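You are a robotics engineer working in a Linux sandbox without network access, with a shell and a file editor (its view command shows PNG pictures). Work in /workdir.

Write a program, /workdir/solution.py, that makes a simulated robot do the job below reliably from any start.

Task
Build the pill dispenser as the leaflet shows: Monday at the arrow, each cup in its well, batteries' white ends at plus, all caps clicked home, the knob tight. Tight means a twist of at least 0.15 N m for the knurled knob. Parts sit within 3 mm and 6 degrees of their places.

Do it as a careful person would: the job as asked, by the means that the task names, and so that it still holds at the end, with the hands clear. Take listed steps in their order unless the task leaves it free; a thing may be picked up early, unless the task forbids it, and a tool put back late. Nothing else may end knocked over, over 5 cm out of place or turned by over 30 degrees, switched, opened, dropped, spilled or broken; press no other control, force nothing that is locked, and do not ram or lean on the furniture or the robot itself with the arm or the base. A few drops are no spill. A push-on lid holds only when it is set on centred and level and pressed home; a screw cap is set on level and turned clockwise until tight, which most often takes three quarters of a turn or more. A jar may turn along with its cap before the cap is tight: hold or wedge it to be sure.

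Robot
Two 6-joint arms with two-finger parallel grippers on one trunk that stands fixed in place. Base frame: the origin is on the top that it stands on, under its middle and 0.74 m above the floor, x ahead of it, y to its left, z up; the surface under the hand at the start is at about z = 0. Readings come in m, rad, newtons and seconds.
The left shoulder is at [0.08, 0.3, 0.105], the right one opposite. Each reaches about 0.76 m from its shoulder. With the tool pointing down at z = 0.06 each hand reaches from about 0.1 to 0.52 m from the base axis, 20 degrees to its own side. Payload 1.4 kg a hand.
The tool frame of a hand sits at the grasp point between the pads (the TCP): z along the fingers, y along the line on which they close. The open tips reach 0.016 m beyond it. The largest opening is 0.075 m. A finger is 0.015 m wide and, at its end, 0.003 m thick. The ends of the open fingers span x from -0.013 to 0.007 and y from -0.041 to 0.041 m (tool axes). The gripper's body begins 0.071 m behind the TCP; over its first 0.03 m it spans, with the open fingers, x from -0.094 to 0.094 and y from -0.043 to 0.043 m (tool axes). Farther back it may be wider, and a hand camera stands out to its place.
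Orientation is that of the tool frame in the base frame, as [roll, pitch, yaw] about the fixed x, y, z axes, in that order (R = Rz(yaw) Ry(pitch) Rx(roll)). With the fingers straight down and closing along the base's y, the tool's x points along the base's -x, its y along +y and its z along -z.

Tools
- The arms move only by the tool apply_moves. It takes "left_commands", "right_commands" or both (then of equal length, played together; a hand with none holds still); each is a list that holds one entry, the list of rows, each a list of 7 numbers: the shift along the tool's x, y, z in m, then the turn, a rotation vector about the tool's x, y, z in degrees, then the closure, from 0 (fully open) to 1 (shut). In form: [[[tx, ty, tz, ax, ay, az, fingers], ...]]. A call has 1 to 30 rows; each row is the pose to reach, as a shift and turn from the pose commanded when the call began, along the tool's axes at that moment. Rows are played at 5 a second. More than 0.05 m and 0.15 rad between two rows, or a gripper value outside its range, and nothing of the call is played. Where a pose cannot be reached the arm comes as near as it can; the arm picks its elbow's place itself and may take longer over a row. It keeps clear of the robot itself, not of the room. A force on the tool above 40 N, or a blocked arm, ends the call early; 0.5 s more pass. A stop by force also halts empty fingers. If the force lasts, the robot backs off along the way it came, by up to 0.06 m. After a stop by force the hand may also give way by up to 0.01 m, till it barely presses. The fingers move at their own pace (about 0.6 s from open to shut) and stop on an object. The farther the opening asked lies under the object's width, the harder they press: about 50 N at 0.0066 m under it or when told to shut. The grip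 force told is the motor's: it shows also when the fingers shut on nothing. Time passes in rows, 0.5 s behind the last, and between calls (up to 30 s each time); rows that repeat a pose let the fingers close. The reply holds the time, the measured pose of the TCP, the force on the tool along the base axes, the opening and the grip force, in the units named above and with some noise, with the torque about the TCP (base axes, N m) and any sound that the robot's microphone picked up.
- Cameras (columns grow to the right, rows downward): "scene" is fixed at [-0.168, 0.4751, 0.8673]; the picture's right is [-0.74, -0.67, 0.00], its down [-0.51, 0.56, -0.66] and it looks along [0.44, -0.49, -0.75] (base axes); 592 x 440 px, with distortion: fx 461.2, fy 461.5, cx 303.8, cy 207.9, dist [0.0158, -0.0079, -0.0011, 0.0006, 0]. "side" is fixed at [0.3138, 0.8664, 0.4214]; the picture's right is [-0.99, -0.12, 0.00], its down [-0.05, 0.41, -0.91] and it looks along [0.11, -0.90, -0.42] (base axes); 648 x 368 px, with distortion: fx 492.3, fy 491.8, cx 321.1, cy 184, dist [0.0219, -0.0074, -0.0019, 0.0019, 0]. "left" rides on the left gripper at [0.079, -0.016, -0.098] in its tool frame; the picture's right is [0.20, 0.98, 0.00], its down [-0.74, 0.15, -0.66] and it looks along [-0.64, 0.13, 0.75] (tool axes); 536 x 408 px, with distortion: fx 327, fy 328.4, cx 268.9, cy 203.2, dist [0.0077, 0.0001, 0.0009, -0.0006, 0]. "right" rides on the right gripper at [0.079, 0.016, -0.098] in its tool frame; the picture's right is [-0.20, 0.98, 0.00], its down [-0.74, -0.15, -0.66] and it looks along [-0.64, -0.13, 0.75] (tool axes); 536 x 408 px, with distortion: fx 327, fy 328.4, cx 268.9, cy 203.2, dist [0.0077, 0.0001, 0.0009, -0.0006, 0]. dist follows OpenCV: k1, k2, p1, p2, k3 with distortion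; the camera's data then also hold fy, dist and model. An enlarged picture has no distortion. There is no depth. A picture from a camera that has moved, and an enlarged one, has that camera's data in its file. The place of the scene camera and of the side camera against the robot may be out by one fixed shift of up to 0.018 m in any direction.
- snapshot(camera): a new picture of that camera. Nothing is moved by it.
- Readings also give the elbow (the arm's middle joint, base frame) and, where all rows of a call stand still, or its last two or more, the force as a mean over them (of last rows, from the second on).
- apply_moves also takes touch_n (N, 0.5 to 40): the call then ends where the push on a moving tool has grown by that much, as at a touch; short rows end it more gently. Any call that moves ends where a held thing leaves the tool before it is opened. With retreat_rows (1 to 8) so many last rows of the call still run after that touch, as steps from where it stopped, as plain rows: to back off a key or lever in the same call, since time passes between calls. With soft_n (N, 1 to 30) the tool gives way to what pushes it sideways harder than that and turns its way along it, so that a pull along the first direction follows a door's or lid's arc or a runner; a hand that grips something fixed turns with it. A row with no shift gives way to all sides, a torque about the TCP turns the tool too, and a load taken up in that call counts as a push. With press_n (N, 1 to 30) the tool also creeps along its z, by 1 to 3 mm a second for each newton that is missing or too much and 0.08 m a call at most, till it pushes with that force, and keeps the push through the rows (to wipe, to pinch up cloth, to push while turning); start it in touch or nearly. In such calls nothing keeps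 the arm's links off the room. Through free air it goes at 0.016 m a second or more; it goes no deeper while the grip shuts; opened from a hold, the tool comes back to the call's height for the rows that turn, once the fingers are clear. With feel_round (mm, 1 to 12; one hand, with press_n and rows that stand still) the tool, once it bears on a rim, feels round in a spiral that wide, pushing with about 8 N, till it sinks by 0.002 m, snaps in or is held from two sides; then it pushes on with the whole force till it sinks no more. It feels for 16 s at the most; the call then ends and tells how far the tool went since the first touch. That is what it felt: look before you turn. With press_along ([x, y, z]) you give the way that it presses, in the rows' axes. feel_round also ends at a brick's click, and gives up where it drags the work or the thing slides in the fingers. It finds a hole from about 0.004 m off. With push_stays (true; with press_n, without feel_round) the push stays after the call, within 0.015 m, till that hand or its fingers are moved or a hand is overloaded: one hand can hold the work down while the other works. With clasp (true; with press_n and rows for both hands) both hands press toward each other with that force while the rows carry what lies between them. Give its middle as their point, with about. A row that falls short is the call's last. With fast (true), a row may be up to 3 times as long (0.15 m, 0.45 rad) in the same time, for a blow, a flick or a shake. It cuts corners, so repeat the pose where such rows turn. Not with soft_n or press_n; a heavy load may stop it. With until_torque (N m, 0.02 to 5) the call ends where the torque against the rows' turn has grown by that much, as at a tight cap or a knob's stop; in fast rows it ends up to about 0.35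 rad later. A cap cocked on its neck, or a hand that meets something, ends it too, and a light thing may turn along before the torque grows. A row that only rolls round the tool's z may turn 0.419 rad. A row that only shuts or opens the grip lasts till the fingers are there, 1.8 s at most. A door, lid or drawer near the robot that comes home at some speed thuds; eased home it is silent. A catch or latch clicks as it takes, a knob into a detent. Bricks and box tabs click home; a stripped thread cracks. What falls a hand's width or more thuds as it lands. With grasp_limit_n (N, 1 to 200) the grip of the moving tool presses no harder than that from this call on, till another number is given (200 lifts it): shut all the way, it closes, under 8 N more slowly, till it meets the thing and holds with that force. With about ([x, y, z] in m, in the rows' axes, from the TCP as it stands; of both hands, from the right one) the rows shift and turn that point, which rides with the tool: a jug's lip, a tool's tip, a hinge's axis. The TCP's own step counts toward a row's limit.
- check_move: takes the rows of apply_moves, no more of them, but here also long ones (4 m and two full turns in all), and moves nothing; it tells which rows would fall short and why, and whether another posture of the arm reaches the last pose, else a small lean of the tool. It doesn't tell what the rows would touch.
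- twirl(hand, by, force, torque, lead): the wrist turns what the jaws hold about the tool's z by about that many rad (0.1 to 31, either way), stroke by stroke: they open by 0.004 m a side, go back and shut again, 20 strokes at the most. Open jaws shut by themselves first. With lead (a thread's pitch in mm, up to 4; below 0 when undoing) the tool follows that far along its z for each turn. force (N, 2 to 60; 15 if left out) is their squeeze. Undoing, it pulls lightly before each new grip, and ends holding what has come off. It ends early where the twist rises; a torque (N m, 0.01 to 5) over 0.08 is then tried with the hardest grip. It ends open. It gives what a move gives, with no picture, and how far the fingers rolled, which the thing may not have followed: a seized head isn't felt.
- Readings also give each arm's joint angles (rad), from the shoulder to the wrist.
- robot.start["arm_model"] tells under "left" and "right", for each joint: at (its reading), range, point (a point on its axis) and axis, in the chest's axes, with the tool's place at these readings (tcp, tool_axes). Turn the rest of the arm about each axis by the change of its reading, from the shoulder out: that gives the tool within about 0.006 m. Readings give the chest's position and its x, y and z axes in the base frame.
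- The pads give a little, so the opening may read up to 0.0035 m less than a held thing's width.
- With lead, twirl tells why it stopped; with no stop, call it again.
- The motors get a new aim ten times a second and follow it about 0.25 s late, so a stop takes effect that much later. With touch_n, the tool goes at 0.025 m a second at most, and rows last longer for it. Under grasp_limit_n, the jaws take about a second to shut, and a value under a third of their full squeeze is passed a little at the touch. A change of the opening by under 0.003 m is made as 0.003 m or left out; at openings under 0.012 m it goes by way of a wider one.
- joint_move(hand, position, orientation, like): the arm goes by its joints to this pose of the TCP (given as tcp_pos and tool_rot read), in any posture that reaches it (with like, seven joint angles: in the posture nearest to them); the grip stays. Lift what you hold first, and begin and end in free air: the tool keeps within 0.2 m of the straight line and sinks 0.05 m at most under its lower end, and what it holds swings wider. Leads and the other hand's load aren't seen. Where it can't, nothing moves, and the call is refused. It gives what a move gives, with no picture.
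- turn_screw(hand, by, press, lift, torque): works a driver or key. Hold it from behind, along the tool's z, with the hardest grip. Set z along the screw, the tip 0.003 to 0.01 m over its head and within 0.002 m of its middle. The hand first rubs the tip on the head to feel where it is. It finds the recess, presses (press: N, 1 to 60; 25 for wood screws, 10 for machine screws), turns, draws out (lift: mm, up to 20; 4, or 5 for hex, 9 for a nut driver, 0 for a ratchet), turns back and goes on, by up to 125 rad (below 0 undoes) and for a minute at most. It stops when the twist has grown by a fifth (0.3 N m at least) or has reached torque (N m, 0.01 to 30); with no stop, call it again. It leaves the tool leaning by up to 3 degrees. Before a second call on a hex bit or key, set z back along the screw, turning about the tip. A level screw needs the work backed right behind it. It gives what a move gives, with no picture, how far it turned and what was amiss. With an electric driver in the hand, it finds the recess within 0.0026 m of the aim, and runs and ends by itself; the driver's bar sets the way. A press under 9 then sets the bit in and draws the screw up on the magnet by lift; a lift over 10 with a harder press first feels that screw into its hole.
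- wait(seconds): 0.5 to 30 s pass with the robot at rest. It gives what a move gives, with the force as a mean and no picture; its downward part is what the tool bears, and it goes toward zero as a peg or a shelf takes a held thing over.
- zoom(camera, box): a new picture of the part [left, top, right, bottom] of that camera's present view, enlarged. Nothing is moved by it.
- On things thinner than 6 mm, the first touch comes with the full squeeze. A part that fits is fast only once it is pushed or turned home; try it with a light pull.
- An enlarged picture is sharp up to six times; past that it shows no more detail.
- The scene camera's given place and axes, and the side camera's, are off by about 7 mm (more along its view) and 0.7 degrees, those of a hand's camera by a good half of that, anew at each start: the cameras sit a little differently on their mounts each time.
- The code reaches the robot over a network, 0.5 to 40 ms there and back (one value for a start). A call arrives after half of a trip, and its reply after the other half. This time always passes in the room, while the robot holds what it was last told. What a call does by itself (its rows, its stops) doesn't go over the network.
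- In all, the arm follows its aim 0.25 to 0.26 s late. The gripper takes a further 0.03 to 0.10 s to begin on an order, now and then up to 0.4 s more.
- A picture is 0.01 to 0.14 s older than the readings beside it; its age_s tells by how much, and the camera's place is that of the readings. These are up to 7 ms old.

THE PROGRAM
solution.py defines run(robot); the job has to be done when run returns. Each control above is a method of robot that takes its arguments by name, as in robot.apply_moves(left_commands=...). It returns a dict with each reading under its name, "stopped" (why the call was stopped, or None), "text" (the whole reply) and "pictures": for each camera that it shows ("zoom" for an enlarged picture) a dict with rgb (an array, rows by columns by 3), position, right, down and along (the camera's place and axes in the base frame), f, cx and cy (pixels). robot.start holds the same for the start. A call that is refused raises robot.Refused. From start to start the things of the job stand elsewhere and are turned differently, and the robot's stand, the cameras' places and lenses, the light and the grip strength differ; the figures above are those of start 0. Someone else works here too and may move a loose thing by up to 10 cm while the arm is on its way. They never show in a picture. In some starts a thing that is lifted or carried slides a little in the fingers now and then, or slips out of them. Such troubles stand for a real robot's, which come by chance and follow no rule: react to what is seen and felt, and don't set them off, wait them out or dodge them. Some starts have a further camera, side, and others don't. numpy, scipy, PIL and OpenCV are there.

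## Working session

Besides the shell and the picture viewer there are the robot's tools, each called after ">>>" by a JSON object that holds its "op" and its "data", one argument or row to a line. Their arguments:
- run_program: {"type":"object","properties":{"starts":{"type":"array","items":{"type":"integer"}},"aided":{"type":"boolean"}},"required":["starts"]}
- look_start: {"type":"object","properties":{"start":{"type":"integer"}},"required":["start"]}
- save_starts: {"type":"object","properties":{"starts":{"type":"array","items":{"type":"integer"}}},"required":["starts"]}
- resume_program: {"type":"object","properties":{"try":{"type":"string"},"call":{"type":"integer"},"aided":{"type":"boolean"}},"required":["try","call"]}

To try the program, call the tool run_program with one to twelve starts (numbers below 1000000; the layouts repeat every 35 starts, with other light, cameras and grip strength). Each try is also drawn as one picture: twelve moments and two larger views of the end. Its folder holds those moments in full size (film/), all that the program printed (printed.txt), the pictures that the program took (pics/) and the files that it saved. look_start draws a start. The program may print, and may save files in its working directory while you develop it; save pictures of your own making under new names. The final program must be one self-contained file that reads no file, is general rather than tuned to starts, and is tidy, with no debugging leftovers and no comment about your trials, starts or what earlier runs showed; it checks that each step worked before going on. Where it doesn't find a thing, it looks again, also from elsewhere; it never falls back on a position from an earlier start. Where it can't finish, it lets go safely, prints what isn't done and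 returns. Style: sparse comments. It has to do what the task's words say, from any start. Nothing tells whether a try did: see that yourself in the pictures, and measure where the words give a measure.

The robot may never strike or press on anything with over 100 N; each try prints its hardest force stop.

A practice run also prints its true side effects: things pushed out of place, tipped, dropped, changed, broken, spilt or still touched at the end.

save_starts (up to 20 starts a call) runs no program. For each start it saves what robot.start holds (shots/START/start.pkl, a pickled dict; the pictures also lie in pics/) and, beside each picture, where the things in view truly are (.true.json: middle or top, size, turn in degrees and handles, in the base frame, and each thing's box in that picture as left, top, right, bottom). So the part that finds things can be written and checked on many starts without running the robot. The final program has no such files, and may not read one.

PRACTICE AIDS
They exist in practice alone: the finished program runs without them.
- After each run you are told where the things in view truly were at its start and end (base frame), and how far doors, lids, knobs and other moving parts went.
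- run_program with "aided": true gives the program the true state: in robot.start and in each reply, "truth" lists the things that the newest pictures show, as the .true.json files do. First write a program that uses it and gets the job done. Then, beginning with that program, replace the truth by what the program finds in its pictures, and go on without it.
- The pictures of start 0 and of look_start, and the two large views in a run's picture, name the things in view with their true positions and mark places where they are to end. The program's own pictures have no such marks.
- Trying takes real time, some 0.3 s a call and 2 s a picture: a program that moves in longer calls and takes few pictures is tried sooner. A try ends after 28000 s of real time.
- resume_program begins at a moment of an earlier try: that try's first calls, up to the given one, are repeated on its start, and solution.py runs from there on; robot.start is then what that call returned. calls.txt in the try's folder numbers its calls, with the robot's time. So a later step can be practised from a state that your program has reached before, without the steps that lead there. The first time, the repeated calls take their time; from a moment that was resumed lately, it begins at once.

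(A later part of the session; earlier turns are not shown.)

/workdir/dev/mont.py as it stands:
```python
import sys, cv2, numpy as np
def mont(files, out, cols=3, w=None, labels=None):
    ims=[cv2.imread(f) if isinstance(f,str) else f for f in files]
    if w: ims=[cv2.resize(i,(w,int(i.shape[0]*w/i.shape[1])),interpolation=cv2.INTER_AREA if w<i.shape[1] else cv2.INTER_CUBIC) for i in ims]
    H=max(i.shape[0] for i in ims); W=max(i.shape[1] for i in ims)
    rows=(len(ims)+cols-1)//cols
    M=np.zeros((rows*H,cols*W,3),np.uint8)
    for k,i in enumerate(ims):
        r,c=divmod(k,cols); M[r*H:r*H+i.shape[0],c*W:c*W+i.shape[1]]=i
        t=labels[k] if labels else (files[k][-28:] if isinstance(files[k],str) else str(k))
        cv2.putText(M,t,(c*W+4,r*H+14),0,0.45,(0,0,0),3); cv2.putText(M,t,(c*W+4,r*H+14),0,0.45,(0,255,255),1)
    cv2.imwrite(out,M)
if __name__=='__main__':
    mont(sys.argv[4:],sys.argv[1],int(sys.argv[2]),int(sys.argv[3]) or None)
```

```bash
cd /workdir; sed -n '403,560p' runs/036_start62/log.txt | cut -c1-220; wc -l runs/036_start62/log.txt
```

```text
== state 12 call 1326 t 797
## washer right tilt 20 shunned 0 final True call 1331 t 801 real 1808 cpu 138
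  1335 refit washer stand 0.79 n 292 [  0.3  -3.2  -2.6 | -0.1  0.4   0.7]
  1335 refit washer 0.87 n 153 [  0.3   0.1  -0.2 |  0.0  0.1  -0.0]
  1345 lower True to 11.0 [  0.0  -0.1   9.4 | -0.1  0.2  -0.0] [2.2 0.6 1.9]
  1346 refit washer stand 0.68 n 391 [  0.3  -0.0   0.4 | -0.3  0.5   0.1]
  1346 refit washer 0.89 n 208 [  0.3   0.1  -0.2 |  0.0  0.0  -0.0]
  1350 lower True to 1.5 [ -0.5   0.5   0.3 | -0.0  0.3   0.0] [1.9 1.8 1.6]
  1356 refit washer 0.84 n 174 [  0.6   0.5   0.6 |  2.7  1.6   0.0]
  took: gap 24.1 grip vs plan [ -0.5   0.2   0.2 | -2.9  0.5   1.1]
  1363 grip 0.94 n 108 [  0.0  -0.0   0.1 | -0.1  0.3   0.0] gap 24.1
  1363 grip loose 0.94 n 108 [  0.0  -0.0   0.2 | -0.2  0.4   0.1] gap 24.1
  1363 refit base 0.52 n 668 [ -0.1  -4.2  -0.0 | -0.1  0.1  -0.9]
    seen rel [  3.4  -1.0  41.0 | -0.1 -0.5   1.3] TRUE [ -0.0   2.7  41.0 |  0.0  0.0  22.0]
  1371 lower True to 17.5 [ -0.7  -0.3  16.3 | -0.2  0.2   0.1] [3.1 5.3 1.4]
  1373 grip 0.92 n 154 [ -0.0   0.0  -0.1 | -0.0 -0.1   0.0] gap 24.1
  1373 grip loose 0.92 n 154 [  0.1   0.0  -0.2 | -0.1 -0.0  -0.1] gap 24.1
  1373 refit base 0.53 n 638 [ -0.1  -0.1   0.7 | -0.1  0.2  -0.1]
    seen rel [ -0.2   1.2  15.9 | -0.1  0.0   0.1] TRUE [ -1.0  -1.3  16.0 |  0.0  0.0  21.0]
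  1389 lower False to 2.5 [  1.0   0.1   8.6 |  0.1 -0.2  -0.1] [4.1 7.7 4.1]
  1391 grip 0.91 n 111 [  0.1   0.0  -0.0 | -0.0  0.0   0.0] gap 24.1
  1391 grip loose 0.91 n 119 [  0.5   0.1  -0.7 | -0.3  0.3  -0.3] gap 24.1
  1391 refit base 0.50 n 604 [  0.4  -0.5   0.1 | -0.3  0.6   0.9]
    seen rel [  0.1   0.4   8.7 | -0.7 -0.2  -1.1] TRUE [  0.0  -0.3   9.0 |  0.0  0.0  21.0]
  1397 refit washer 0.83 n 124 [ -0.5  -0.2  -1.6 |  0.0 -0.0   0.0]
  stays True
  done TRUE [  0.0  -0.3  -0.0 |  0.0  0.0  21.0]
== state 13 call 1397 t 831
## knob left tilt 12 shunned 0 final True call 1402 t 834 real 1889 cpu 141
  catch up left 0.10 [  0.5  -1.7   4.1 | -0.0 -0.5  -0.2]
  1406 refit knob 0.78 n 110 [ 14.3   9.0  -2.0 |  0.0 -0.0   0.0]
  1416 lower True to 17.7 [  1.0  -0.5  18.7 | -0.0 -0.2  -0.4] [-4.9 -0.3 -0.9]
  1417 refit knob 0.64 n 169 [  0.2   0.5  -0.3 |  0.1  0.0   0.0]
  1423 lower True to 1.5 [ -0.1  -0.0   1.4 | -0.0 -0.1  -0.1] [-1.8 -0.9  0.7]
  1429 refit knob 0.62 n 112 [  0.4  -0.1  -0.1 |  0.0  0.1  -0.0]
  took: gap 33.1 grip vs plan [  0.2  -0.2  -0.3 | -0.2 -0.3   0.1]
   [1431 apply_moves] stopped in row 5 (left hand): the held thing left the tool; the commanded pose is now the measured one
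!! Lost('the knob is not where it was') persist>fit_in>fetch>rise>glide>follow>follow>play call 1431
  catch up left 0.70 [  0.3   0.3  -0.9 |  0.0  0.1   0.4]
  found knob [0.45 0.46] call 1435
## knob left tilt 12 shunned 0 final True call 1437 t 852 real 1919 cpu 142
  catch up left 0.45 [  0.2  -1.7   3.1 |  0.2 -0.4  -0.4]
  1441 refit knob 0.73 n 111 [  1.2  -0.5   0.8 |  0.0  0.0  -0.0]
  1451 lower True to 17.7 [  0.1  -1.1  17.3 |  0.0  0.1   0.2] [4.5 1.6 0.3]
  1452 refit knob 0.61 n 169 [  0.6  -1.1  -0.0 |  0.0  0.1  -0.0]
  1458 lower True to 1.5 [ -0.3   0.6   0.5 | -0.1 -0.3   0.1] [0.7 0.  1.9]
  1464 refit knob 0.43 n 110 [ -0.3  -0.2  -0.6 |  0.0  0.1  -0.0]
  took: gap 31.0 grip vs plan [  0.1  -0.2   1.3 | -0.2 -0.0   0.1]
  catch up left 0.30 [ -0.4   0.1  -3.1 |  0.3  0.3  -0.4]
  1471 grip 0.55 n 71 [ -0.1  -0.0   0.2 | -0.0  0.1   0.0] gap 31.0
  1471 grip loose 0.58 n 72 [  0.5   0.0  -0.9 | -0.0  8.3   0.0] gap 31.0
  1471 refit base 0.63 n 752 [ -1.6   3.4  -0.4 | -0.1  0.3  -0.6]
    seen rel [  5.8  -1.9  22.5 |  0.1 -0.0  -0.0] 
  1475 lower True to 15.5 [  0.3   0.3  16.5 | -0.2 -0.3   0.1] [0.3 0.  2.2]
  1477 grip 0.53 n 79 [ -0.0   0.0   0.1 | -0.0  0.1   0.0] gap 31.0
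  1477 grip loose 0.64 n 77 [  0.4   0.1  -1.0 | -0.0  8.0   0.0] gap 31.0
  1477 refit base 0.62 n 672 [ -0.2   0.7  -0.4 |  0.1  0.4  -0.0]
    seen rel [  0.4  -0.6  16.8 |  0.0 -0.3   0.1] 
  1481 lower False to 0.5 [ -0.1  -0.4  13.9 | -0.2 -0.1  -0.1] [-0.6  0.8  3.6]
  1487 lower True to 15.5 [ -0.6   0.3  17.7 | -0.0  0.0  -0.2] [ 2.8 -2.5  0.8]
  1489 grip 0.50 n 79 [  0.0  -0.0   0.0 | -0.0  0.1   0.0] gap 31.0
  1489 grip loose 0.64 n 77 [  0.5   0.1  -1.0 | -0.0  7.9   0.0] gap 31.0
  1489 refit base 0.61 n 671 [ -0.7  -0.6   0.3 | -0.0  0.4  -0.0]
    seen rel [ -0.7  -0.2  17.4 |  0.1  0.1  -0.2] 
  1501 lower False to 0.5 [ -0.9   0.1  13.5 | -0.5 -0.3   0.2] [ 2.5 -2.6  9.1]
  1505 lower True to 15.5 [  1.0   0.2  14.9 | -0.0  0.1   0.1] [ 2.6 -3.   1.6]
  1507 grip 0.47 n 79 [  0.0   0.0  -0.0 | -0.0  0.0   0.0] gap 31.0
  1507 grip loose 0.61 n 78 [  0.5   0.1  -1.1 | -0.0  7.9   0.0] gap 31.0
  1507 refit base 0.63 n 695 [ -0.9   0.2   0.0 |  0.0  0.4   0.0]
    seen rel [  0.9   0.3  14.9 | -0.1  0.0   0.1] 
  1511 lower False to 0.5 [  0.2   0.4  14.0 | -0.2 -0.1   0.1] [ 3.  -2.7  4. ]
  1517 lower True to 15.5 [ -0.5   0.8  16.2 |  0.1 -0.1  -0.1] [ 2.7 -1.3  1.7]
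  1519 grip 0.47 n 80 [ -0.0  -0.0  -0.0 | -0.0  0.0   0.0] gap 31.0
  1519 grip loose 0.60 n 80 [  0.5   0.1  -1.1 | -0.0  7.8   0.0] gap 31.0
  1519 refit base 0.63 n 675 [ -1.1  -0.8   0.3 |  0.0  0.4  -0.2]
    seen rel [ -1.1   0.9  16.2 |  0.1  0.1   0.1] 
  1531 lower False to 0.5 [  0.6   0.3  13.3 | -0.4 -0.4   0.2] [ 2.1 -1.8  6.1]
  1537 lower True to 15.5 [ -0.2  -0.1  15.0 |  0.2  0.0  -0.1] [ 5.2 -3.1  2.2]
  1539 grip 0.43 n 79 [  0.0   0.0   0.0 | -0.0  0.0   0.0] gap 31.0
  1539 grip loose 0.58 n 79 [  0.5   0.1  -1.1 | -0.0  7.7   0.0] gap 31.0
  1539 refit base 0.62 n 704 [ -0.9  -0.2   0.0 |  0.0  0.4  -0.1]
    seen rel [ -0.6   0.1  16.0 |  0.2  7.9  -0.1] 
  1547 lower False to 0.5 [ -0.0  -0.3  14.9 | -0.0 -0.3  -0.1] [ 1.4 -2.6  8.3]
  1553 lower True to 15.5 [ -0.3   0.5  16.5 |  0.2 -0.2  -0.0] [0.  0.5 1.3]
  1555 grip 0.69 n 79 [ -0.0   0.0   0.0 | -0.0  0.0   0.0] gap 31.0
  1555 grip loose 0.69 n 79 [ -0.0   0.0   0.1 | -0.0  0.0   0.0] gap 31.0
  1555 refit base 0.63 n 674 [  0.0   0.4  -0.9 |  0.2  0.2   0.3]
    seen rel [ -0.2  -0.3  17.5 |  0.0  0.1  -0.4] 
  1565 lower False to 0.5 [ -0.6  -0.6  15.3 | -0.3 -0.2   0.1] [ 0.1 -0.4  8. ]
  1571 lower True to 15.5 [  0.9   0.2  16.0 | -0.2 -0.1   0.1] [ 2.9 -1.6  2.8]
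  1573 grip 0.67 n 78 [ -0.0  -0.0   0.0 |  0.0  0.0  -0.0] gap 31.0
  1573 grip loose 0.68 n 77 [ -0.1   0.0   0.2 | -0.0 -0.1   0.0] gap 31.0
  1573 refit base 0.63 n 674 [ -0.6  -0.5   0.3 |  0.0  0.2  -0.1]
    seen rel [  1.0   1.1  15.8 |  0.0 -0.1   0.1] 
  1583 lower False to 0.5 [  0.2  -0.3  14.9 | -0.2 -0.4  -0.1] [0.8 0.4 7.9]
  1587 lower True to 15.5 [  0.7  -1.0  15.8 | -0.2 -0.2  -0.2] [ 3.8 -3.6  2.7]
  1589 grip 0.70 n 77 [ -0.0  -0.0   0.0 |  0.0 -0.0  -0.0] gap 31.0
  1589 grip loose 0.71 n 77 [ -0.3   0.0   0.4 |  0.0 -0.5  -0.0] gap 31.0
  1589 refit base 0.64 n 680 [  1.1   2.1   0.2 |  0.1  0.1   0.2]
    seen rel [  1.9  -2.7  15.9 | -0.1 -0.3  -0.6] 
  1599 lower False to 0.5 [  0.9  -1.6  14.3 | -0.5 -0.5  -0.1] [-1.3  0.   7. ]
!! Trouble("the knob doesn't go in") persist>fit_in>insert call 1601
  catch up left 0.19 [  1.1  -0.2   0.8 | -0.0 -0.3  -0.1]
  1609 grip 0.54 n 100 [ -0.1   0.0  -0.0 | -0.0 -0.1   0.0] gap 31.0
  1609 grip loose 0.63 n 100 [ -0.1  -0.1   0.5 | -0.0 -6.7  -0.0] gap 31.0
  1619 lower True to 10.0 [ -1.0  -0.4   8.8 | -0.2  0.3  -0.1] [-0.8 -0.5  1.5]
  1629 lower False to -12.5 [ -0.3  -1.2   1.4 | -0.0 -0.0  -0.1] [ 0.4 -0.1  4.5]
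  put down at [0.44 0.23] call 1634
## knob left tilt 12 shunned 1 final True call 1636 t 932 real 2138 cpu 150
  catch up left 0.12 [ -1.5   0.6   0.6 | -0.0 -0.1   0.0]
  1640 refit knob 0.79 n 101 [  2.3  -1.0   1.0 | -0.0 -0.0  -0.0]
  1650 lower True to 17.7 [  0.1   0.5  18.0 |  0.3  0.2   0.0] [0.  0.6 1.1]
  1651 refit knob 0.59 n 169 [  0.0  -0.7  -1.0 | -0.0  0.1  -0.0]
  1657 lower True to 1.5 [  0.4   0.9   2.1 |  0.1 -0.0  -0.0] [-3.9  0.4  0.7]
  1663 refit knob 0.43 n 110 [  0.4  -0.3  -0.1 |  0.0  0.1  -0.0]
  took: gap 30.8 grip vs plan [  0.3  -0.3   2.2 | -0.2  0.0  -0.1]
  1670 grip 0.62 n 70 [ -0.0   0.0   0.2 | -0.0  0.2   0.0] gap 30.8
  1670 grip loose 0.63 n 70 [ -0.1   0.0   0.3 | -0.0  0.7   0.0] gap 30.8
  1670 refit base 0.59 n 769 [ -1.3  -1.1  -0.7 | -0.1  0.3  -1.0]
    seen rel [  5.2  -1.4  25.7 | -0.2  0.0   0.8] 
  1676 lower True to 15.5 [  0.3   0.7  15.2 | -0.0  0.1  -0.0] [ 3.  -3.6  2.1]
  1678 grip 0.41 n 80 [ -0.0   0.0   0.0 | -0.0  0.0   0.0] gap 30.8
  1678 grip loose 0.53 n 79 [  0.4   0.1  -1.0 | -0.0  7.8  -0.0] gap 30.8
  1678 refit base 0.58 n 670 [  0.1  -0.1   0.3 | -0.1  0.5   0.9]
    seen rel [ -0.3   0.5  15.0 | -0.1 -0.1  -1.0] 
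  1684 lower False to 0.5 [ -0.5  -0.1  14.2 | -0.2 -0.4   0.1] [ 1.8 -1.9  2.4]
  1690 lower True to 15.5 [  0.7   0.4  15.0 | -0.0 -0.1   0.1] [ 0.5 -1.5  0. ]
  1692 grip 0.46 n 80 [ -0.0  -0.0   0.0 | -0.0  0.0   0.0] gap 30.8
  1692 grip loose 0.54 n 80 [  0.4   0.1  -1.0 | -0.0  7.7   0.0] gap 30.8
  1692 refit base 0.59 n 683 [ -0.6  -0.1   0.0 | -0.1  0.5   0.1]
    seen rel [  0.8  -0.3  15.1 | -0.0 -0.1  -0.0] 
  1698 lower False to 0.5 [ -0.5  -1.2  14.2 | -0.5 -0.4  -0.2] [ 3.1 -1.   1.9]
  1704 lower True to 15.5 [  0.2  -0.2  14.6 |  0.2 -0.0   0.0] [ 4.3 -3.6  1.2]
  1706 grip 0.42 n 81 [ -0.0  -0.0   0.0 | -0.0  0.0   0.0] gap 30.8
  1706 grip loose 0.53 n 81 [  0.6   0.1  -1.2 | -0.0  7.9   0.0] gap 30.8
  1706 refit base 0.58 n 673 [ -0.9  -0.5   0.1 | -0.1  0.4   0.1]
    seen rel [  0.8  -0.2  14.7 |  0.2  0.1  -0.0] 
  1712 lower False to 0.5 [ -0.7  -0.1  13.7 | -0.2 -0.1  -0.2] [ 0.2 -1.2  4.2]
  1718 lower True to 15.5 [ -0.9   0.7  16.8 | -0.1 -0.2  -0.2] [ 5.5 -4.9  2.1]
  1720 grip 0.56 n 80 [ -0.0   0.0   0.0 | -0.0  0.1   0.0] gap 30.8
  1720 grip loose 0.57 n 81 [  0.6   0.1  -1.2 | -0.0  7.8  -0.0] gap 30.8
  1720 refit base 0.58 n 665 [ -1.5  -0.6  -0.1 | -0.2  0.5  -0.1]
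    seen rel [  0.2   1.1  16.9 | -0.0 -0.1  -0.1] 
  1726 lower False to 0.5 [  0.5  -0.1  14.1 | -0.2 -0.1   0.1] [ 3.2 -2.6  4.1]
  1732 lower True to 15.5 [ -0.3  -0.6  16.4 | -0.0  0.0   0.1] [ 1.7 -1.6  1.4]
  1734 grip 0.51 n 80 [  0.0  -0.0  -0.0 | -0.0  0.0   0.0] gap 30.8
  1734 grip loose 0.55 n 81 [  0.6   0.1  -1.2 | -0.0  7.9   0.0] gap 30.8
  1734 refit base 0.59 n 679 [ -0.4  -0.3   0.1 | -0.1  0.5  -0.0]
    seen rel [ -0.4  -0.3  16.6 | -0.1  0.1   0.1] 
  1744 lower False to 0.5 [ -0.4  -0.5  13.8 | -0.3 -0.1  -0.0] [ 2.5 -2.4  4.2]
  1750 lower True to 15.5 [ -0.5   0.6  14.5 |  0.1  0.5  -0.0] [ 3.8 -1.8  2.1]
  1752 grip 0.40 n 81 [  0.0   0.0  -0.0 | -0.0  0.0   0.0] gap 30.8
  1752 grip loose 0.49 n 81 [  0.5   0.1  -1.1 | -0.0  7.6  -0.0] gap 30.8
  1752 refit base 0.57 n 677 [ -1.0  -0.5  -0.1 | -0.1  0.4  -0.0]
    seen rel [ -0.1   0.7  14.8 |  0.2  0.4  -0.1] 
  1758 lower False to 0.5 [ -0.5  -0.3  13.8 | -0.1 -0.2  -0.1] [ 3.2 -1.6  8.4]
  1764 lower True to 15.5 [ -0.0   1.3  14.4 | -0.0 -0.3   0.2] [ 3.9 -2.4  0.1]
  1766 grip 0.43 n 81 [  0.0   0.0  -0.0 | -0.0  0.0   0.0] gap 30.8
969 runs/036_start62/log.txt
```

```bash
cd /workdir; R=runs/036_start62; ls $R | grep -E "fit_14(0|1|2|4|5|6|7)"; python dev/mont.py v/m1.png 4 400 $R/fit_1406a_knob.jpg $R/fit_1417a_knob.jpg $R/fit_1429a_knob.jpg $R/fit_1441a_knob.jpg $R/fit_1452a_knob.jpg $R/fit_1464a_knob.jpg $R/fit_1477a_held.jpg $R/fit_1477a_base.jpg; grep -h "took: gap 3[0-4]" runs/03[3-6]*/log.txt | sort | cut -c1-20 | uniq -c
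```

```text
fit_1406a_knob.jpg
fit_1417a_knob.jpg
fit_1429a_knob.jpg
fit_1441a_knob.jpg
fit_1452a_knob.jpg
fit_1464a_knob.jpg
fit_1471a_base.jpg
fit_1471a_held.jpg
fit_1471a_heldloose.jpg
fit_1471b_base.jpg
fit_1477a_base.jpg
fit_1477a_held.jpg
fit_1477a_heldloose.jpg
fit_1477b_base.jpg
      2   took: gap 30.8 gri
      2   took: gap 31.0 gri
      1   took: gap 31.5 gri
      1   took: gap 32.1 gri
      4   took: gap 32.5 gri
      8   took: gap 32.6 gri
      3   took: gap 32.7 gri
      5   took: gap 32.8 gri
      1   took: gap 32.9 gri
      1   took: gap 33.0 gri
      4   took: gap 33.1 gri
      3   took: gap 33.2 gri
      1   took: gap 33.3 gri
```

View /workdir/v/m1.png

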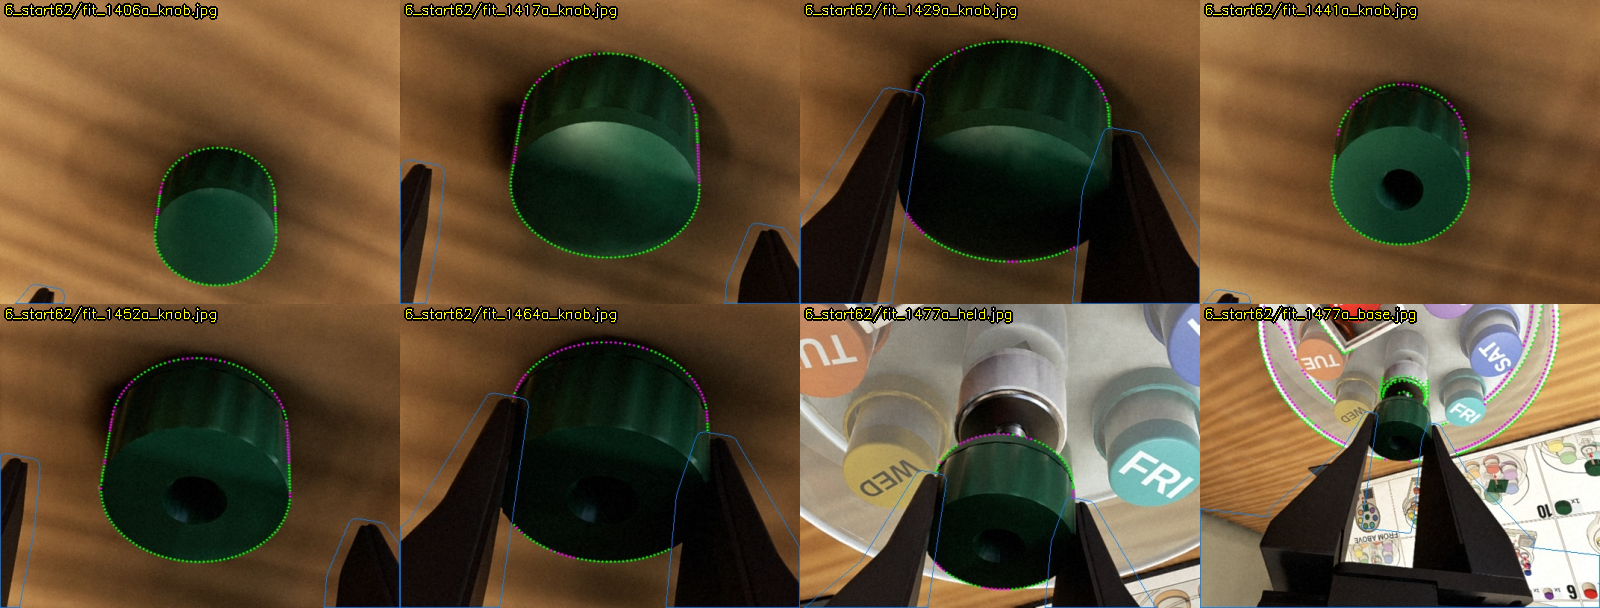

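```bash
cd /workdir; ls -d runs/* | sed 's/_start.*//' | uniq -c | tr '\n' ' '; echo; for f in runs/*/log.txt; do awk -v f=$f '/^## /{p=$2" "$3} /left the tool/{print f, p, $0}' $f | cut -c1-150; done; echo; for f in runs/03[0-6]*/log.txt; do echo $f $(grep -c "== state" $f); done | tr '\n' ' '
```

```text
      2 runs/007       2 runs/008       1 runs/009       8 runs/017       4 runs/018       1 runs/019       1 runs/020       1 runs/021      12 runs/022       1 runs/023      10 runs/024       1 runs/025       1 runs/026       1 runs/027       1 runs/028       1 runs/029       1 runs/030      12 runs/031      12 runs/032      12 runs/033       6 runs/034       3 runs/035      12 runs/036 
runs/031_start36/log.txt cover right    [1170 apply_moves] stopped in row 1 (right hand): the held thing left the tool; the commanded pose is now the 
runs/031_start42/log.txt washer left    [1781 apply_moves] stopped in row 1 (left hand): the held thing left the tool; the commanded pose is now the m
runs/031_start44/log.txt cover right    [1356 apply_moves] stopped in row 4 (right hand): the held thing left the tool; the commanded pose is now the 
runs/032_start75/log.txt cover right    [171 apply_moves] stopped in row 5 (right hand): the held thing left the tool; the commanded pose is now the m
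runs/033_start45/log.txt cover right    [1142 apply_moves] stopped in row 5 (right hand): the held thing left the tool; the commanded pose is now the 
runs/036_start59/log.txt cover right    [1061 apply_moves] stopped in row 4 (right hand): the held thing left the tool; the commanded pose is now the 
runs/036_start62/log.txt knob left    [1431 apply_moves] stopped in row 5 (left hand): the held thing left the tool; the commanded pose is now the mea
runs/036_start63/log.txt cover left    [1124 apply_moves] heard: thud | stopped in row 6 (left hand): the held thing left the tool; the commanded pose
runs/036_start63/log.txt knob left    [1371 apply_moves] stopped in row 1 (left hand): the held thing left the tool; the commanded pose is now the mea

runs/031_start35/log.txt 18 runs/031_start36/log.txt 13 runs/031_start39/log.txt 18 runs/031_start40/log.txt 14 runs/031_start41/log.txt 18 runs/031_start42/log.txt 14 runs/031_start44/log.txt 16 runs/031_start46/log.txt 0 runs/031_start48/log.txt 14 runs/031_start50/log.txt 18 runs/031_start52/log.txt 14 runs/031_start53/log.txt 14 runs/032_start38/log.txt 1 runs/032_start43/log.txt 3 runs/032_start60/log.txt 3 runs/032_start67/log.txt 3 runs/032_start71/log.txt 5 runs/032_start75/log.txt 2 runs/032_start77/log.txt 2 runs/032_start79/log.txt 4 runs/032_start81/log.txt 2 runs/032_start83/log.txt 5 runs/032_start87/log.txt 4 runs/032_start88/log.txt 3 runs/033_start37/log.txt 18 runs/033_start38/log.txt 18 runs/033_start43/log.txt 18 runs/033_start45/log.txt 18 runs/033_start46/log.txt 18 runs/033_start47/log.txt 18 runs/033_start49/log.txt 18 runs/033_start51/log.txt 18 runs/033_start54/log.txt 18 runs/033_start55/log.txt 9 runs/033_start60/log.txt 18 runs/033_start67/log.txt 18 runs/036_start56/log.txt 18 runs/036_start57/log.txt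 18 runs/036_start58/log.txt 18 runs/036_start59/log.txt 18 runs/036_start61/log.txt 18 runs/036_start62/log.txt 15 runs/036_start63/log.txt 18 runs/036_start64/log.txt 18 runs/036_start65/log.txt 18 runs/036_start66/log.txt 18 runs/036_start68/log.txt 17 runs/036_start69/log.txt 18 
```

```bash
cd /workdir; awk '/== state 11/{f=1} /== state 12/{f=0} f' runs/036_start68/log.txt | cut -c1-200; cat dev/slides.py; cat dev/inject.py
```

```text
== state 11 call 991 t 611
  995 refit cover 0.58 n 571 [  0.0   0.0  -0.0 | -0.0 -0.0  -0.1]
## cover right tilt 36 shunned 0 final True call 997 t 616 real 1499 cpu 126
  1001 refit cover 0.58 n 502 [  0.8   3.2   3.1 | -0.6  0.4   0.2]
  1009 lower True to 15.5 [ -0.9  -0.7  15.4 |  0.1 -0.2   0.1] [-0.2  0.9 -1. ]
  1010 refit cover 0.56 n 604 [ -0.6  -1.5   0.8 | -0.7  0.4  -0.1]
  1016 lower True to 1.5 [  0.6   0.2   2.5 | -0.2 -0.0   0.0] [-3.6  3.4  0.2]
  1022 refit cover 0.56 n 615 [  0.1  -0.5  -0.2 | -0.7  0.5  -0.1]
  took: gap 28.1 grip vs plan [  2.2  -0.5   2.4 |  0.7  0.5  -0.2]
  catch up right 0.10 [ -2.3   1.7  -5.8 |  0.4  1.5   0.6]
  1028 grip 0.64 n 491 [  0.1  -0.0  -0.0 |  0.0  0.1   0.0] gap 28.1
  1028 grip loose 0.64 n 491 [  0.1  -0.0  -0.1 |  0.0  0.1   0.0] gap 28.1
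  1028 refit base 0.54 n 190 [ -0.9  -2.7  -1.0 | -0.1  0.0   0.1]
    seen rel [  0.2   5.1  81.2 |  0.7  1.2   0.6] TRUE [  1.5   2.8  77.0 |  0.0  0.0   2.0]
  1038 lower True to 33.5 [ -0.9   0.5  33.0 |  0.4  0.4   0.1] [ 0.6  0.5 -2.3]
  1039 grip 0.63 n 480 [  0.0  -0.0   0.0 |  0.0  0.0   0.0] gap 28.1
  1039 grip loose 0.63 n 480 [  0.0  -0.0   0.0 |  0.0  0.0   0.0] gap 28.1
  1039 refit base 0.47 n 392 [  0.8  -0.5   0.9 |  0.3  0.0  -0.1]
    seen rel [ -2.3   1.8  32.4 | -0.0  0.3   0.3] TRUE [ -1.5  -0.2  31.0 |  0.0  0.0   2.0]
  1069 lower False to -6.5 [ -0.6   1.6   6.7 |  0.3 -0.0   0.4] [2.6 1.6 1.9]
  1081 lower True to 33.5 [ -0.1  -0.2  32.1 |  0.0  0.2   0.1] [0.8 1.2 0.6]
  1082 grip 0.40 n 452 [  1.9  -1.1  -0.9 |  0.7  2.3  -0.5] gap 26.6
  1082 grip loose 0.49 n 451 [  1.5  -1.0  -0.7 | -3.8  3.0  -6.4] gap 26.6
  1082 refit base 0.46 n 404 [ -0.1   0.2  -0.1 |  0.3  0.1  -0.0]
    seen rel [ -2.7   0.7  32.2 |  1.1  2.1   0.2] TRUE [  1.3  -1.5  25.0 |  0.0  0.0  17.0]
  1090 lower False to -6.5 [  2.0  -0.3  31.3 | -0.2 -0.6   0.2] [0.5 0.8 3.4]
  1094 lower True to 33.5 [  1.0  -0.1  34.7 | -0.0 -0.2   0.2] [-0.1  0.8  0.1]
  1095 grip 0.48 n 495 [ -0.4   0.1   0.2 |  0.2  0.7  -0.1] gap 26.6
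  1095 grip loose 0.50 n 476 [ -0.5   0.0   0.3 | -0.7  0.8  -1.1] gap 26.6
  1095 refit base 0.47 n 381 [ -0.2   0.8  -0.3 |  0.1  0.2   0.2]
    seen rel [  1.4  -0.8  35.5 |  0.5  0.4  -0.0] TRUE [  3.3  -2.5  34.0 |  0.0  0.0  17.0]
  1103 lower False to -6.5 [  2.4  -0.5  31.4 | -0.3 -0.8   0.0] [1.9 1.8 5.5]
  1107 lower True to 33.5 [  0.2  -0.3  33.4 | -0.1  0.0   0.1] [2.6 1.2 0.7]
  1108 grip 0.49 n 497 [  0.3  -0.1  -0.2 |  0.1  0.5  -0.1] gap 26.6
  1108 grip loose 0.60 n 479 [  0.5  -0.1  -0.5 | -9.4  1.0 -11.5] gap 26.6
  1108 refit base 0.49 n 387 [  0.0   0.8   0.2 |  0.2  0.1   0.1]
    seen rel [ -0.5  -1.0  33.4 |  0.1  0.5   0.0] TRUE [  1.3  -2.5  32.0 |  0.0  0.0  17.0]
  1138 lower False to -6.5 [  0.8   0.6   0.3 | -0.1 -0.2   0.3] [-0.2  0.9  5.2]
  1145 grip 0.44 n 373 [  0.3   0.5  -0.3 | -0.3  0.4   0.3] gap 26.3
  1145 grip loose 0.46 n 352 [  0.3   0.5  -0.3 | -2.0  0.5  -1.7] gap 26.3
  1145 refit base 0.35 n 473 [ -0.1  -1.0   0.3 |  0.2  0.2  -0.4]
    seen rel [ -1.9   1.8   0.2 |  0.1  0.2   0.3] TRUE [  0.2   0.7   0.0 |  0.0  0.0  19.0]
  1151 refit cover 0.56 n 281 [ -2.2   2.5   0.7 | -0.1  0.1   0.7]
  stays True
  done TRUE [  0.2   0.7   0.0 |  0.0  0.0  19.0]
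import re,glob,sys,numpy as np
num=lambda s:np.array([float(x) for x in re.findall(r'-?\d+\.\d',s)])
for f in sorted(sum([glob.glob('/workdir/runs/%s_*/log.txt'%r) for r in sys.argv[1:]],[])):
    part='';out=[]
    for l in open(f):
        m=re.match(r'## (.*) (left|right) tilt (-?\d+)',l)
        if m: part=m[1]; j=0; tilt=m[3]
        if l.startswith('## makeshift'): part='mk'; j=0; tilt='?'
        m=re.match(r'\s+(\d+) grip (loose )?(\d\.\d+) n \d+ (.*)',l)
        if m and not m[2]: firm=float(m[3]); j+=1
        if m and m[2]:
            d=num(m[4])
            if float(m[3])>max(firm+0.15,0.4) and (part!='washer' or j==1): out.append('%s#%d@%s t%s %.2f>%s x%.1f z%.1f r%.1f'%(part[:9],j,m[1],tilt,firm,m[3],d[0],d[2],d[4]))
        if 'left the tool' in l: out.append('OUT '+part)
    print(f.split('/')[3],'; '.join(out))

START = int(os.getcwd().rsplit('start', 1)[1])
PLAN = eval(open('/workdir/dev/inject_plan.txt').read())
WHICH, FAULTS = PLAN.get(START, (range(16), {}))
FAULTS = dict(FAULTS)
_insert = Job.insert
def insert(job, arm, target):
    part = arm.load; fault = FAULTS.pop(job.parts.index(part), None)
    if fault == 'regrip':
        arm.choice = None; raise Trouble('INJECTED regrip')
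    if fault == 'here':
        log('INJECT drop here'); arm.set_gap(arm.gap + 0.012); part.place = levelled(arm.pose @ arm.grip); arm.load = None; raise Lost(part)
    if fault:
        seat = part.host.pose @ target
        job.travel(arm, job.above(arm, seat @ inv(arm.grip), job.lift_over(part), arm.gap))
        seat = job.sight_seat(arm, target, seat, 4)
        job.approach(arm, seat @ inv(arm.grip), part.entry + 0.004)
        seat = job.sight_seat(arm, target, seat, 1.5)
        T = seat @ shift(fault[0] * MM, fault[1] * MM) @ inv(arm.grip)
        job.centre(arm, T, np.array([3, 2.5, 2, 1.5]) * MM + part.entry + fault[2] * MM, 0.55 * MM)
        log('INJECT drop', fault); arm.set_gap(arm.gap + 0.008); part.place = levelled(arm.pose @ arm.grip); arm.load = None; raise Lost(part)
    return _insert(job, arm, target)
Job.insert = insert
wrap_method(Job, 'is_there', lambda job, r, part: log('  is_there', part.name, r))
```

```bash
cd /workdir; R=runs/036_start68; python dev/mont.py v/m1.png 3 536 $R/fit_1022a_cover.jpg $R/fit_1039a_held.jpg $R/fit_1039a_base.jpg $R/fit_1082a_held.jpg $R/fit_1108a_heldloose.jpg $R/fit_1151a_cover.jpg; sed -n '1035,1085p' $R/calls.txt | cut -c1-160; grep -h "## cover" runs/03[1-6]*/log.txt | awk '{print $5}' | sort -n | uniq -c
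```

```text
1035 639.9 s check_move
1036 640.6 s apply_moves
1037 640.6 s check_move
1038 641.5 s apply_moves
1039 641.5 s zoom
1040 642.3 s check_move
1041 643.1 s apply_moves
1042 643.1 s check_move
1043 643.8 s apply_moves
1044 643.9 s check_move
1045 644.6 s apply_moves
1046 644.6 s check_move
1047 645.3 s apply_moves
1048 645.4 s check_move
1049 646.1 s apply_moves
1050 646.1 s check_move
1051 646.9 s apply_moves
1052 646.9 s check_move
1053 647.6 s apply_moves
1054 647.6 s check_move
1055 648.4 s apply_moves
1056 648.4 s check_move
1057 649.1 s apply_moves
1058 649.2 s check_move
1059 649.9 s apply_moves
1060 649.9 s check_move
1061 650.7 s apply_moves
1062 650.7 s check_move
1063 651.6 s apply_moves
1064 651.6 s check_move
1065 652.4 s apply_moves
1066 652.4 s check_move
1067 653.1 s apply_moves
1068 653.2 s check_move
1069 654.4 s apply_moves
1070 654.4 s check_move
1071 656.8 s apply_moves
1072 656.8 s check_move
1073 659.1 s apply_moves
1074 659.2 s check_move
1075 661.5 s apply_moves
1076 661.5 s check_move
1077 662.7 s apply_moves
1078 662.7 s check_move
1079 663.4 s apply_moves
1080 663.5 s check_move
1081 664.2 s apply_moves
1082 664.2 s zoom
1083 664.9 s check_move
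1084 665.7 s apply_moves
1085 665.7 s check_move
      8 -20
      1 6
      9 12
     26 20
      9 28
     11 36
      2 44
```

View /workdir/v/m1.png

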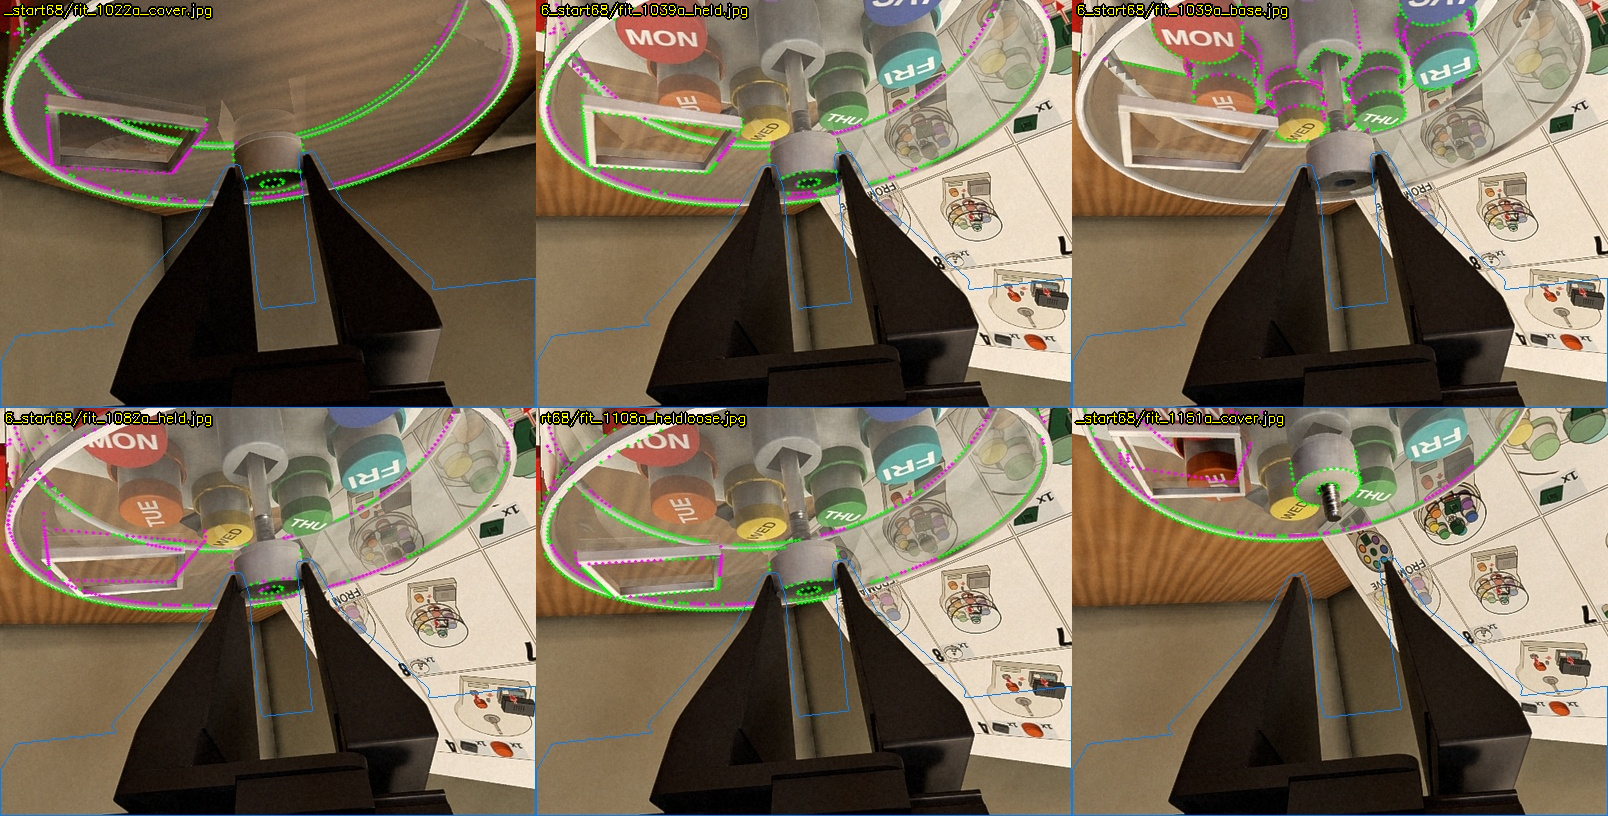

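```bash
cd /workdir; cat dev/why.sh; cat dev/stat.py; for r in 033 036; do for f in runs/${r}_*/log.txt; do echo "$f: $(grep '^!!' $f | sed 's/persist>//' | cut -c4-120 | head -5 | tr '\n' ';')"; done; done; python dev/stat.py 036 | tail -40
```

```text
#!/bin/bash
# usage: why.sh RUNPREFIX
for d in /workdir/runs/$1_*; do echo "=== $(basename $d) $(grep -c '^== state' $d/log.txt) states"; grep "^!!" $d/log.txt | sed 's/persist>//; s/fit_in>//; s/ call [0-9]*//; s/>g>/>/g' | uniq -c | cut -c1-170; grep -A30 "^Traceback" $d/log.txt | grep -v "^ *\^\|^$" | tail -1 | cut -c1-150; done
import re,glob,sys,collections,numpy as np
np.set_printoptions(precision=1,suppress=True,linewidth=200)
num=lambda s:np.array([float(x) for x in re.findall(r'-?\d+\.\d',s)])
A=collections.defaultdict(list);B=collections.defaultdict(list);C=collections.defaultdict(list);D=collections.defaultdict(list)
for f in sorted(sum([glob.glob('/workdir/runs/%s_*/log.txt'%r) for r in sys.argv[1:]],[])):
    part=None
    for l in open(f):
        m=re.match(r'## (.*) (left|right) tilt (-?\d+)',l)
        if m: part=m[1] if 'cup' not in m[1] or 'wheel' in m[1] else 'cup'; k=0; j=0; tilt=int(m[3])
        m=re.match(r'\s+\d+ refit ([a-zA-Z ]+) (\d\.\d+) n \d+ (.*)',l)
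        if m and part and k<2: (A,B)[k][part].append(num(m[3])[2]); k+=1
        if 'seen rel' in l and 'TRUE' in l:
            j+=1
            a,b=l.split('TRUE'); d=num(a)[:3]-num(b)[:3]
            if j==2: C[part].append(d[2]); D[part].append(np.hypot(*d[:2]))
for p in A: print('%-14s first z %5.1f ±%.1f  second %5.1f ±%.1f | seen-true z %5.1f ±%.1f  xy %.1f max %.1f n %d'%(p,np.mean(A[p]),np.std(A[p]),np.mean(B[p]),np.std(B[p]),np.mean(C[p]),np.std(C[p]),np.mean(D[p]),np.max(D[p] or [0]),len(C[p])))
runs/033_start37/log.txt: 
runs/033_start38/log.txt: Lost('the alarm lens is not where it was') fit_in>fetch>grasp>sight_part call 237;
runs/033_start43/log.txt: Lost('the alarm lens is not where it was') fit_in>fetch>grasp>sight_part call 259;
runs/033_start45/log.txt: Lost('the cover is not where it was') fit_in>fetch>rise>glide>follow>follow>play call 1142;
runs/033_start46/log.txt: 
runs/033_start47/log.txt: Lost('the Thursday cup is not where it was') fit_in>fetch>grasp>sight_part call 937;
runs/033_start49/log.txt: Trouble('something is in the way') fit_in>fetch>grasp>approach call 340;Trouble('something is in the way') fit_in>fetch>grasp>approach call 450;Trouble('something is in the way') fit_in>fetch>grasp>approach call 476;
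runs/033_start51/log.txt: Lost('the Sunday cup is not where it was') fit_in>fetch>grasp>sight_part call 829;
runs/033_start54/log.txt: 
runs/033_start55/log.txt: Trouble('stopped on the way') survey>spot>sweep>travel call 95;Trouble("the hand doesn't get to its place") fit_in>fetch>grasp>centre call 276;Trouble("the hand doesn't get to its place") fit_in>fetch>grasp>centre call 313;Trouble('something is in the way') fit_in>fetch>grasp>approach call 473;Trouble("the hand doesn't get to its place") fit_in>fetch>grasp>centre call 653;
runs/033_start60/log.txt: Trouble('something is in the way') fit_in>fetch>grasp>approach call 299;Trouble("the hand doesn't get to its place") fit_in>fetch>grasp>centre call 826;Trouble("the hand doesn't get to its place") fit_in>fetch>grasp>centre call 1789;Trouble("the hand doesn't get to its place") fit_in>fetch>grasp>centre call 1820;Trouble("the hand doesn't get to its place") fit_in>fetch>grasp>centre call 1853;
runs/033_start67/log.txt: Lost('the Wednesday cup is not where it was') fit_in>fetch>grasp>sight_part call 637;
runs/036_start56/log.txt: 
runs/036_start57/log.txt: 
runs/036_start58/log.txt: Trouble('something is in the way') fit_in>fetch>grasp>approach call 959;
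runs/036_start59/log.txt: Trouble('something is in the way') fit_in>fetch>grasp>approach call 340;Lost('the battery hatch is not where it was') fit_in>fetch>take_anyhow>grasp>sight_part call 351;Lost('the cover is not where it was') fit_in>fetch>rise>glide>follow>follow>play call 1061;
runs/036_start61/log.txt: 
runs/036_start62/log.txt: Lost('the knob is not where it was') fit_in>fetch>rise>glide>follow>follow>play call 1431;Trouble("the knob doesn't go in") fit_in>insert call 1601;Trouble("the knob doesn't go in") fit_in>insert call 1790;Trouble("the knob doesn't go in") fit_in>insert call 1999;Trouble("the knob doesn't go in") fit_in>insert call 2204;
runs/036_start63/log.txt: Lost('the cover is not where it was') fit_in>insert>travel>play call 1124;Trouble('missed the knob') tighten>shut call 1371;
runs/036_start64/log.txt: Lost('the Monday cup is not where it was') fit_in>fetch>grasp>sight_part call 771;
runs/036_start65/log.txt: 
runs/036_start66/log.txt: Trouble("the hand doesn't get to its place") fit_in>insert>centre call 395;
runs/036_start68/log.txt: Trouble("the window lid doesn't go in") fit_in>insert call 1814;Trouble("the window lid doesn't go in") fit_in>insert call 2177;Trouble("the window lid doesn't go in") fit_in>insert call 2548;Trouble("the window lid doesn't go in") fit_in>insert call 2894;Trouble("the window lid doesn't go in") fit_in>insert call 3263;
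runs/036_start69/log.txt: Lost('the cup wheel is not where it was') fit_in>fetch>grasp>sight_part call 440;
battery        first z   0.8 ±2.9  second   0.4 ±0.6 | seen-true z   0.3 ±1.1  xy 0.9 max 1.8 n 24
alarm lens     first z   1.0 ±3.7  second   0.1 ±0.7 | seen-true z   0.4 ±0.9  xy 1.8 max 5.0 n 12
battery hatch  first z   2.3 ±3.2  second  -0.1 ±0.3 | seen-true z   0.5 ±0.3  xy 1.6 max 5.0 n 13
cup wheel      first z   0.4 ±3.1  second   0.3 ±0.5 | seen-true z   0.1 ±0.6  xy 1.5 max 3.9 n 12
cup            first z   0.3 ±2.0  second  -0.0 ±0.4 | seen-true z   0.4 ±0.5  xy 1.4 max 4.9 n 84
cover          first z   0.4 ±2.1  second   0.1 ±0.5 | seen-true z   1.1 ±0.6  xy 1.3 max 2.2 n 12
washer         first z  -0.8 ±1.0  second  -0.1 ±0.2 | seen-true z   0.3 ±0.7  xy 1.2 max 2.6 n 12
knob           first z   0.9 ±2.8  second  -0.9 ±0.8 | seen-true z   1.5 ±0.0  xy 3.2 max 3.2 n 1
window lid     first z   1.2 ±3.6  second  -0.2 ±0.7 | seen-true z   0.1 ±1.1  xy 17.6 max 56.6 n 19
```

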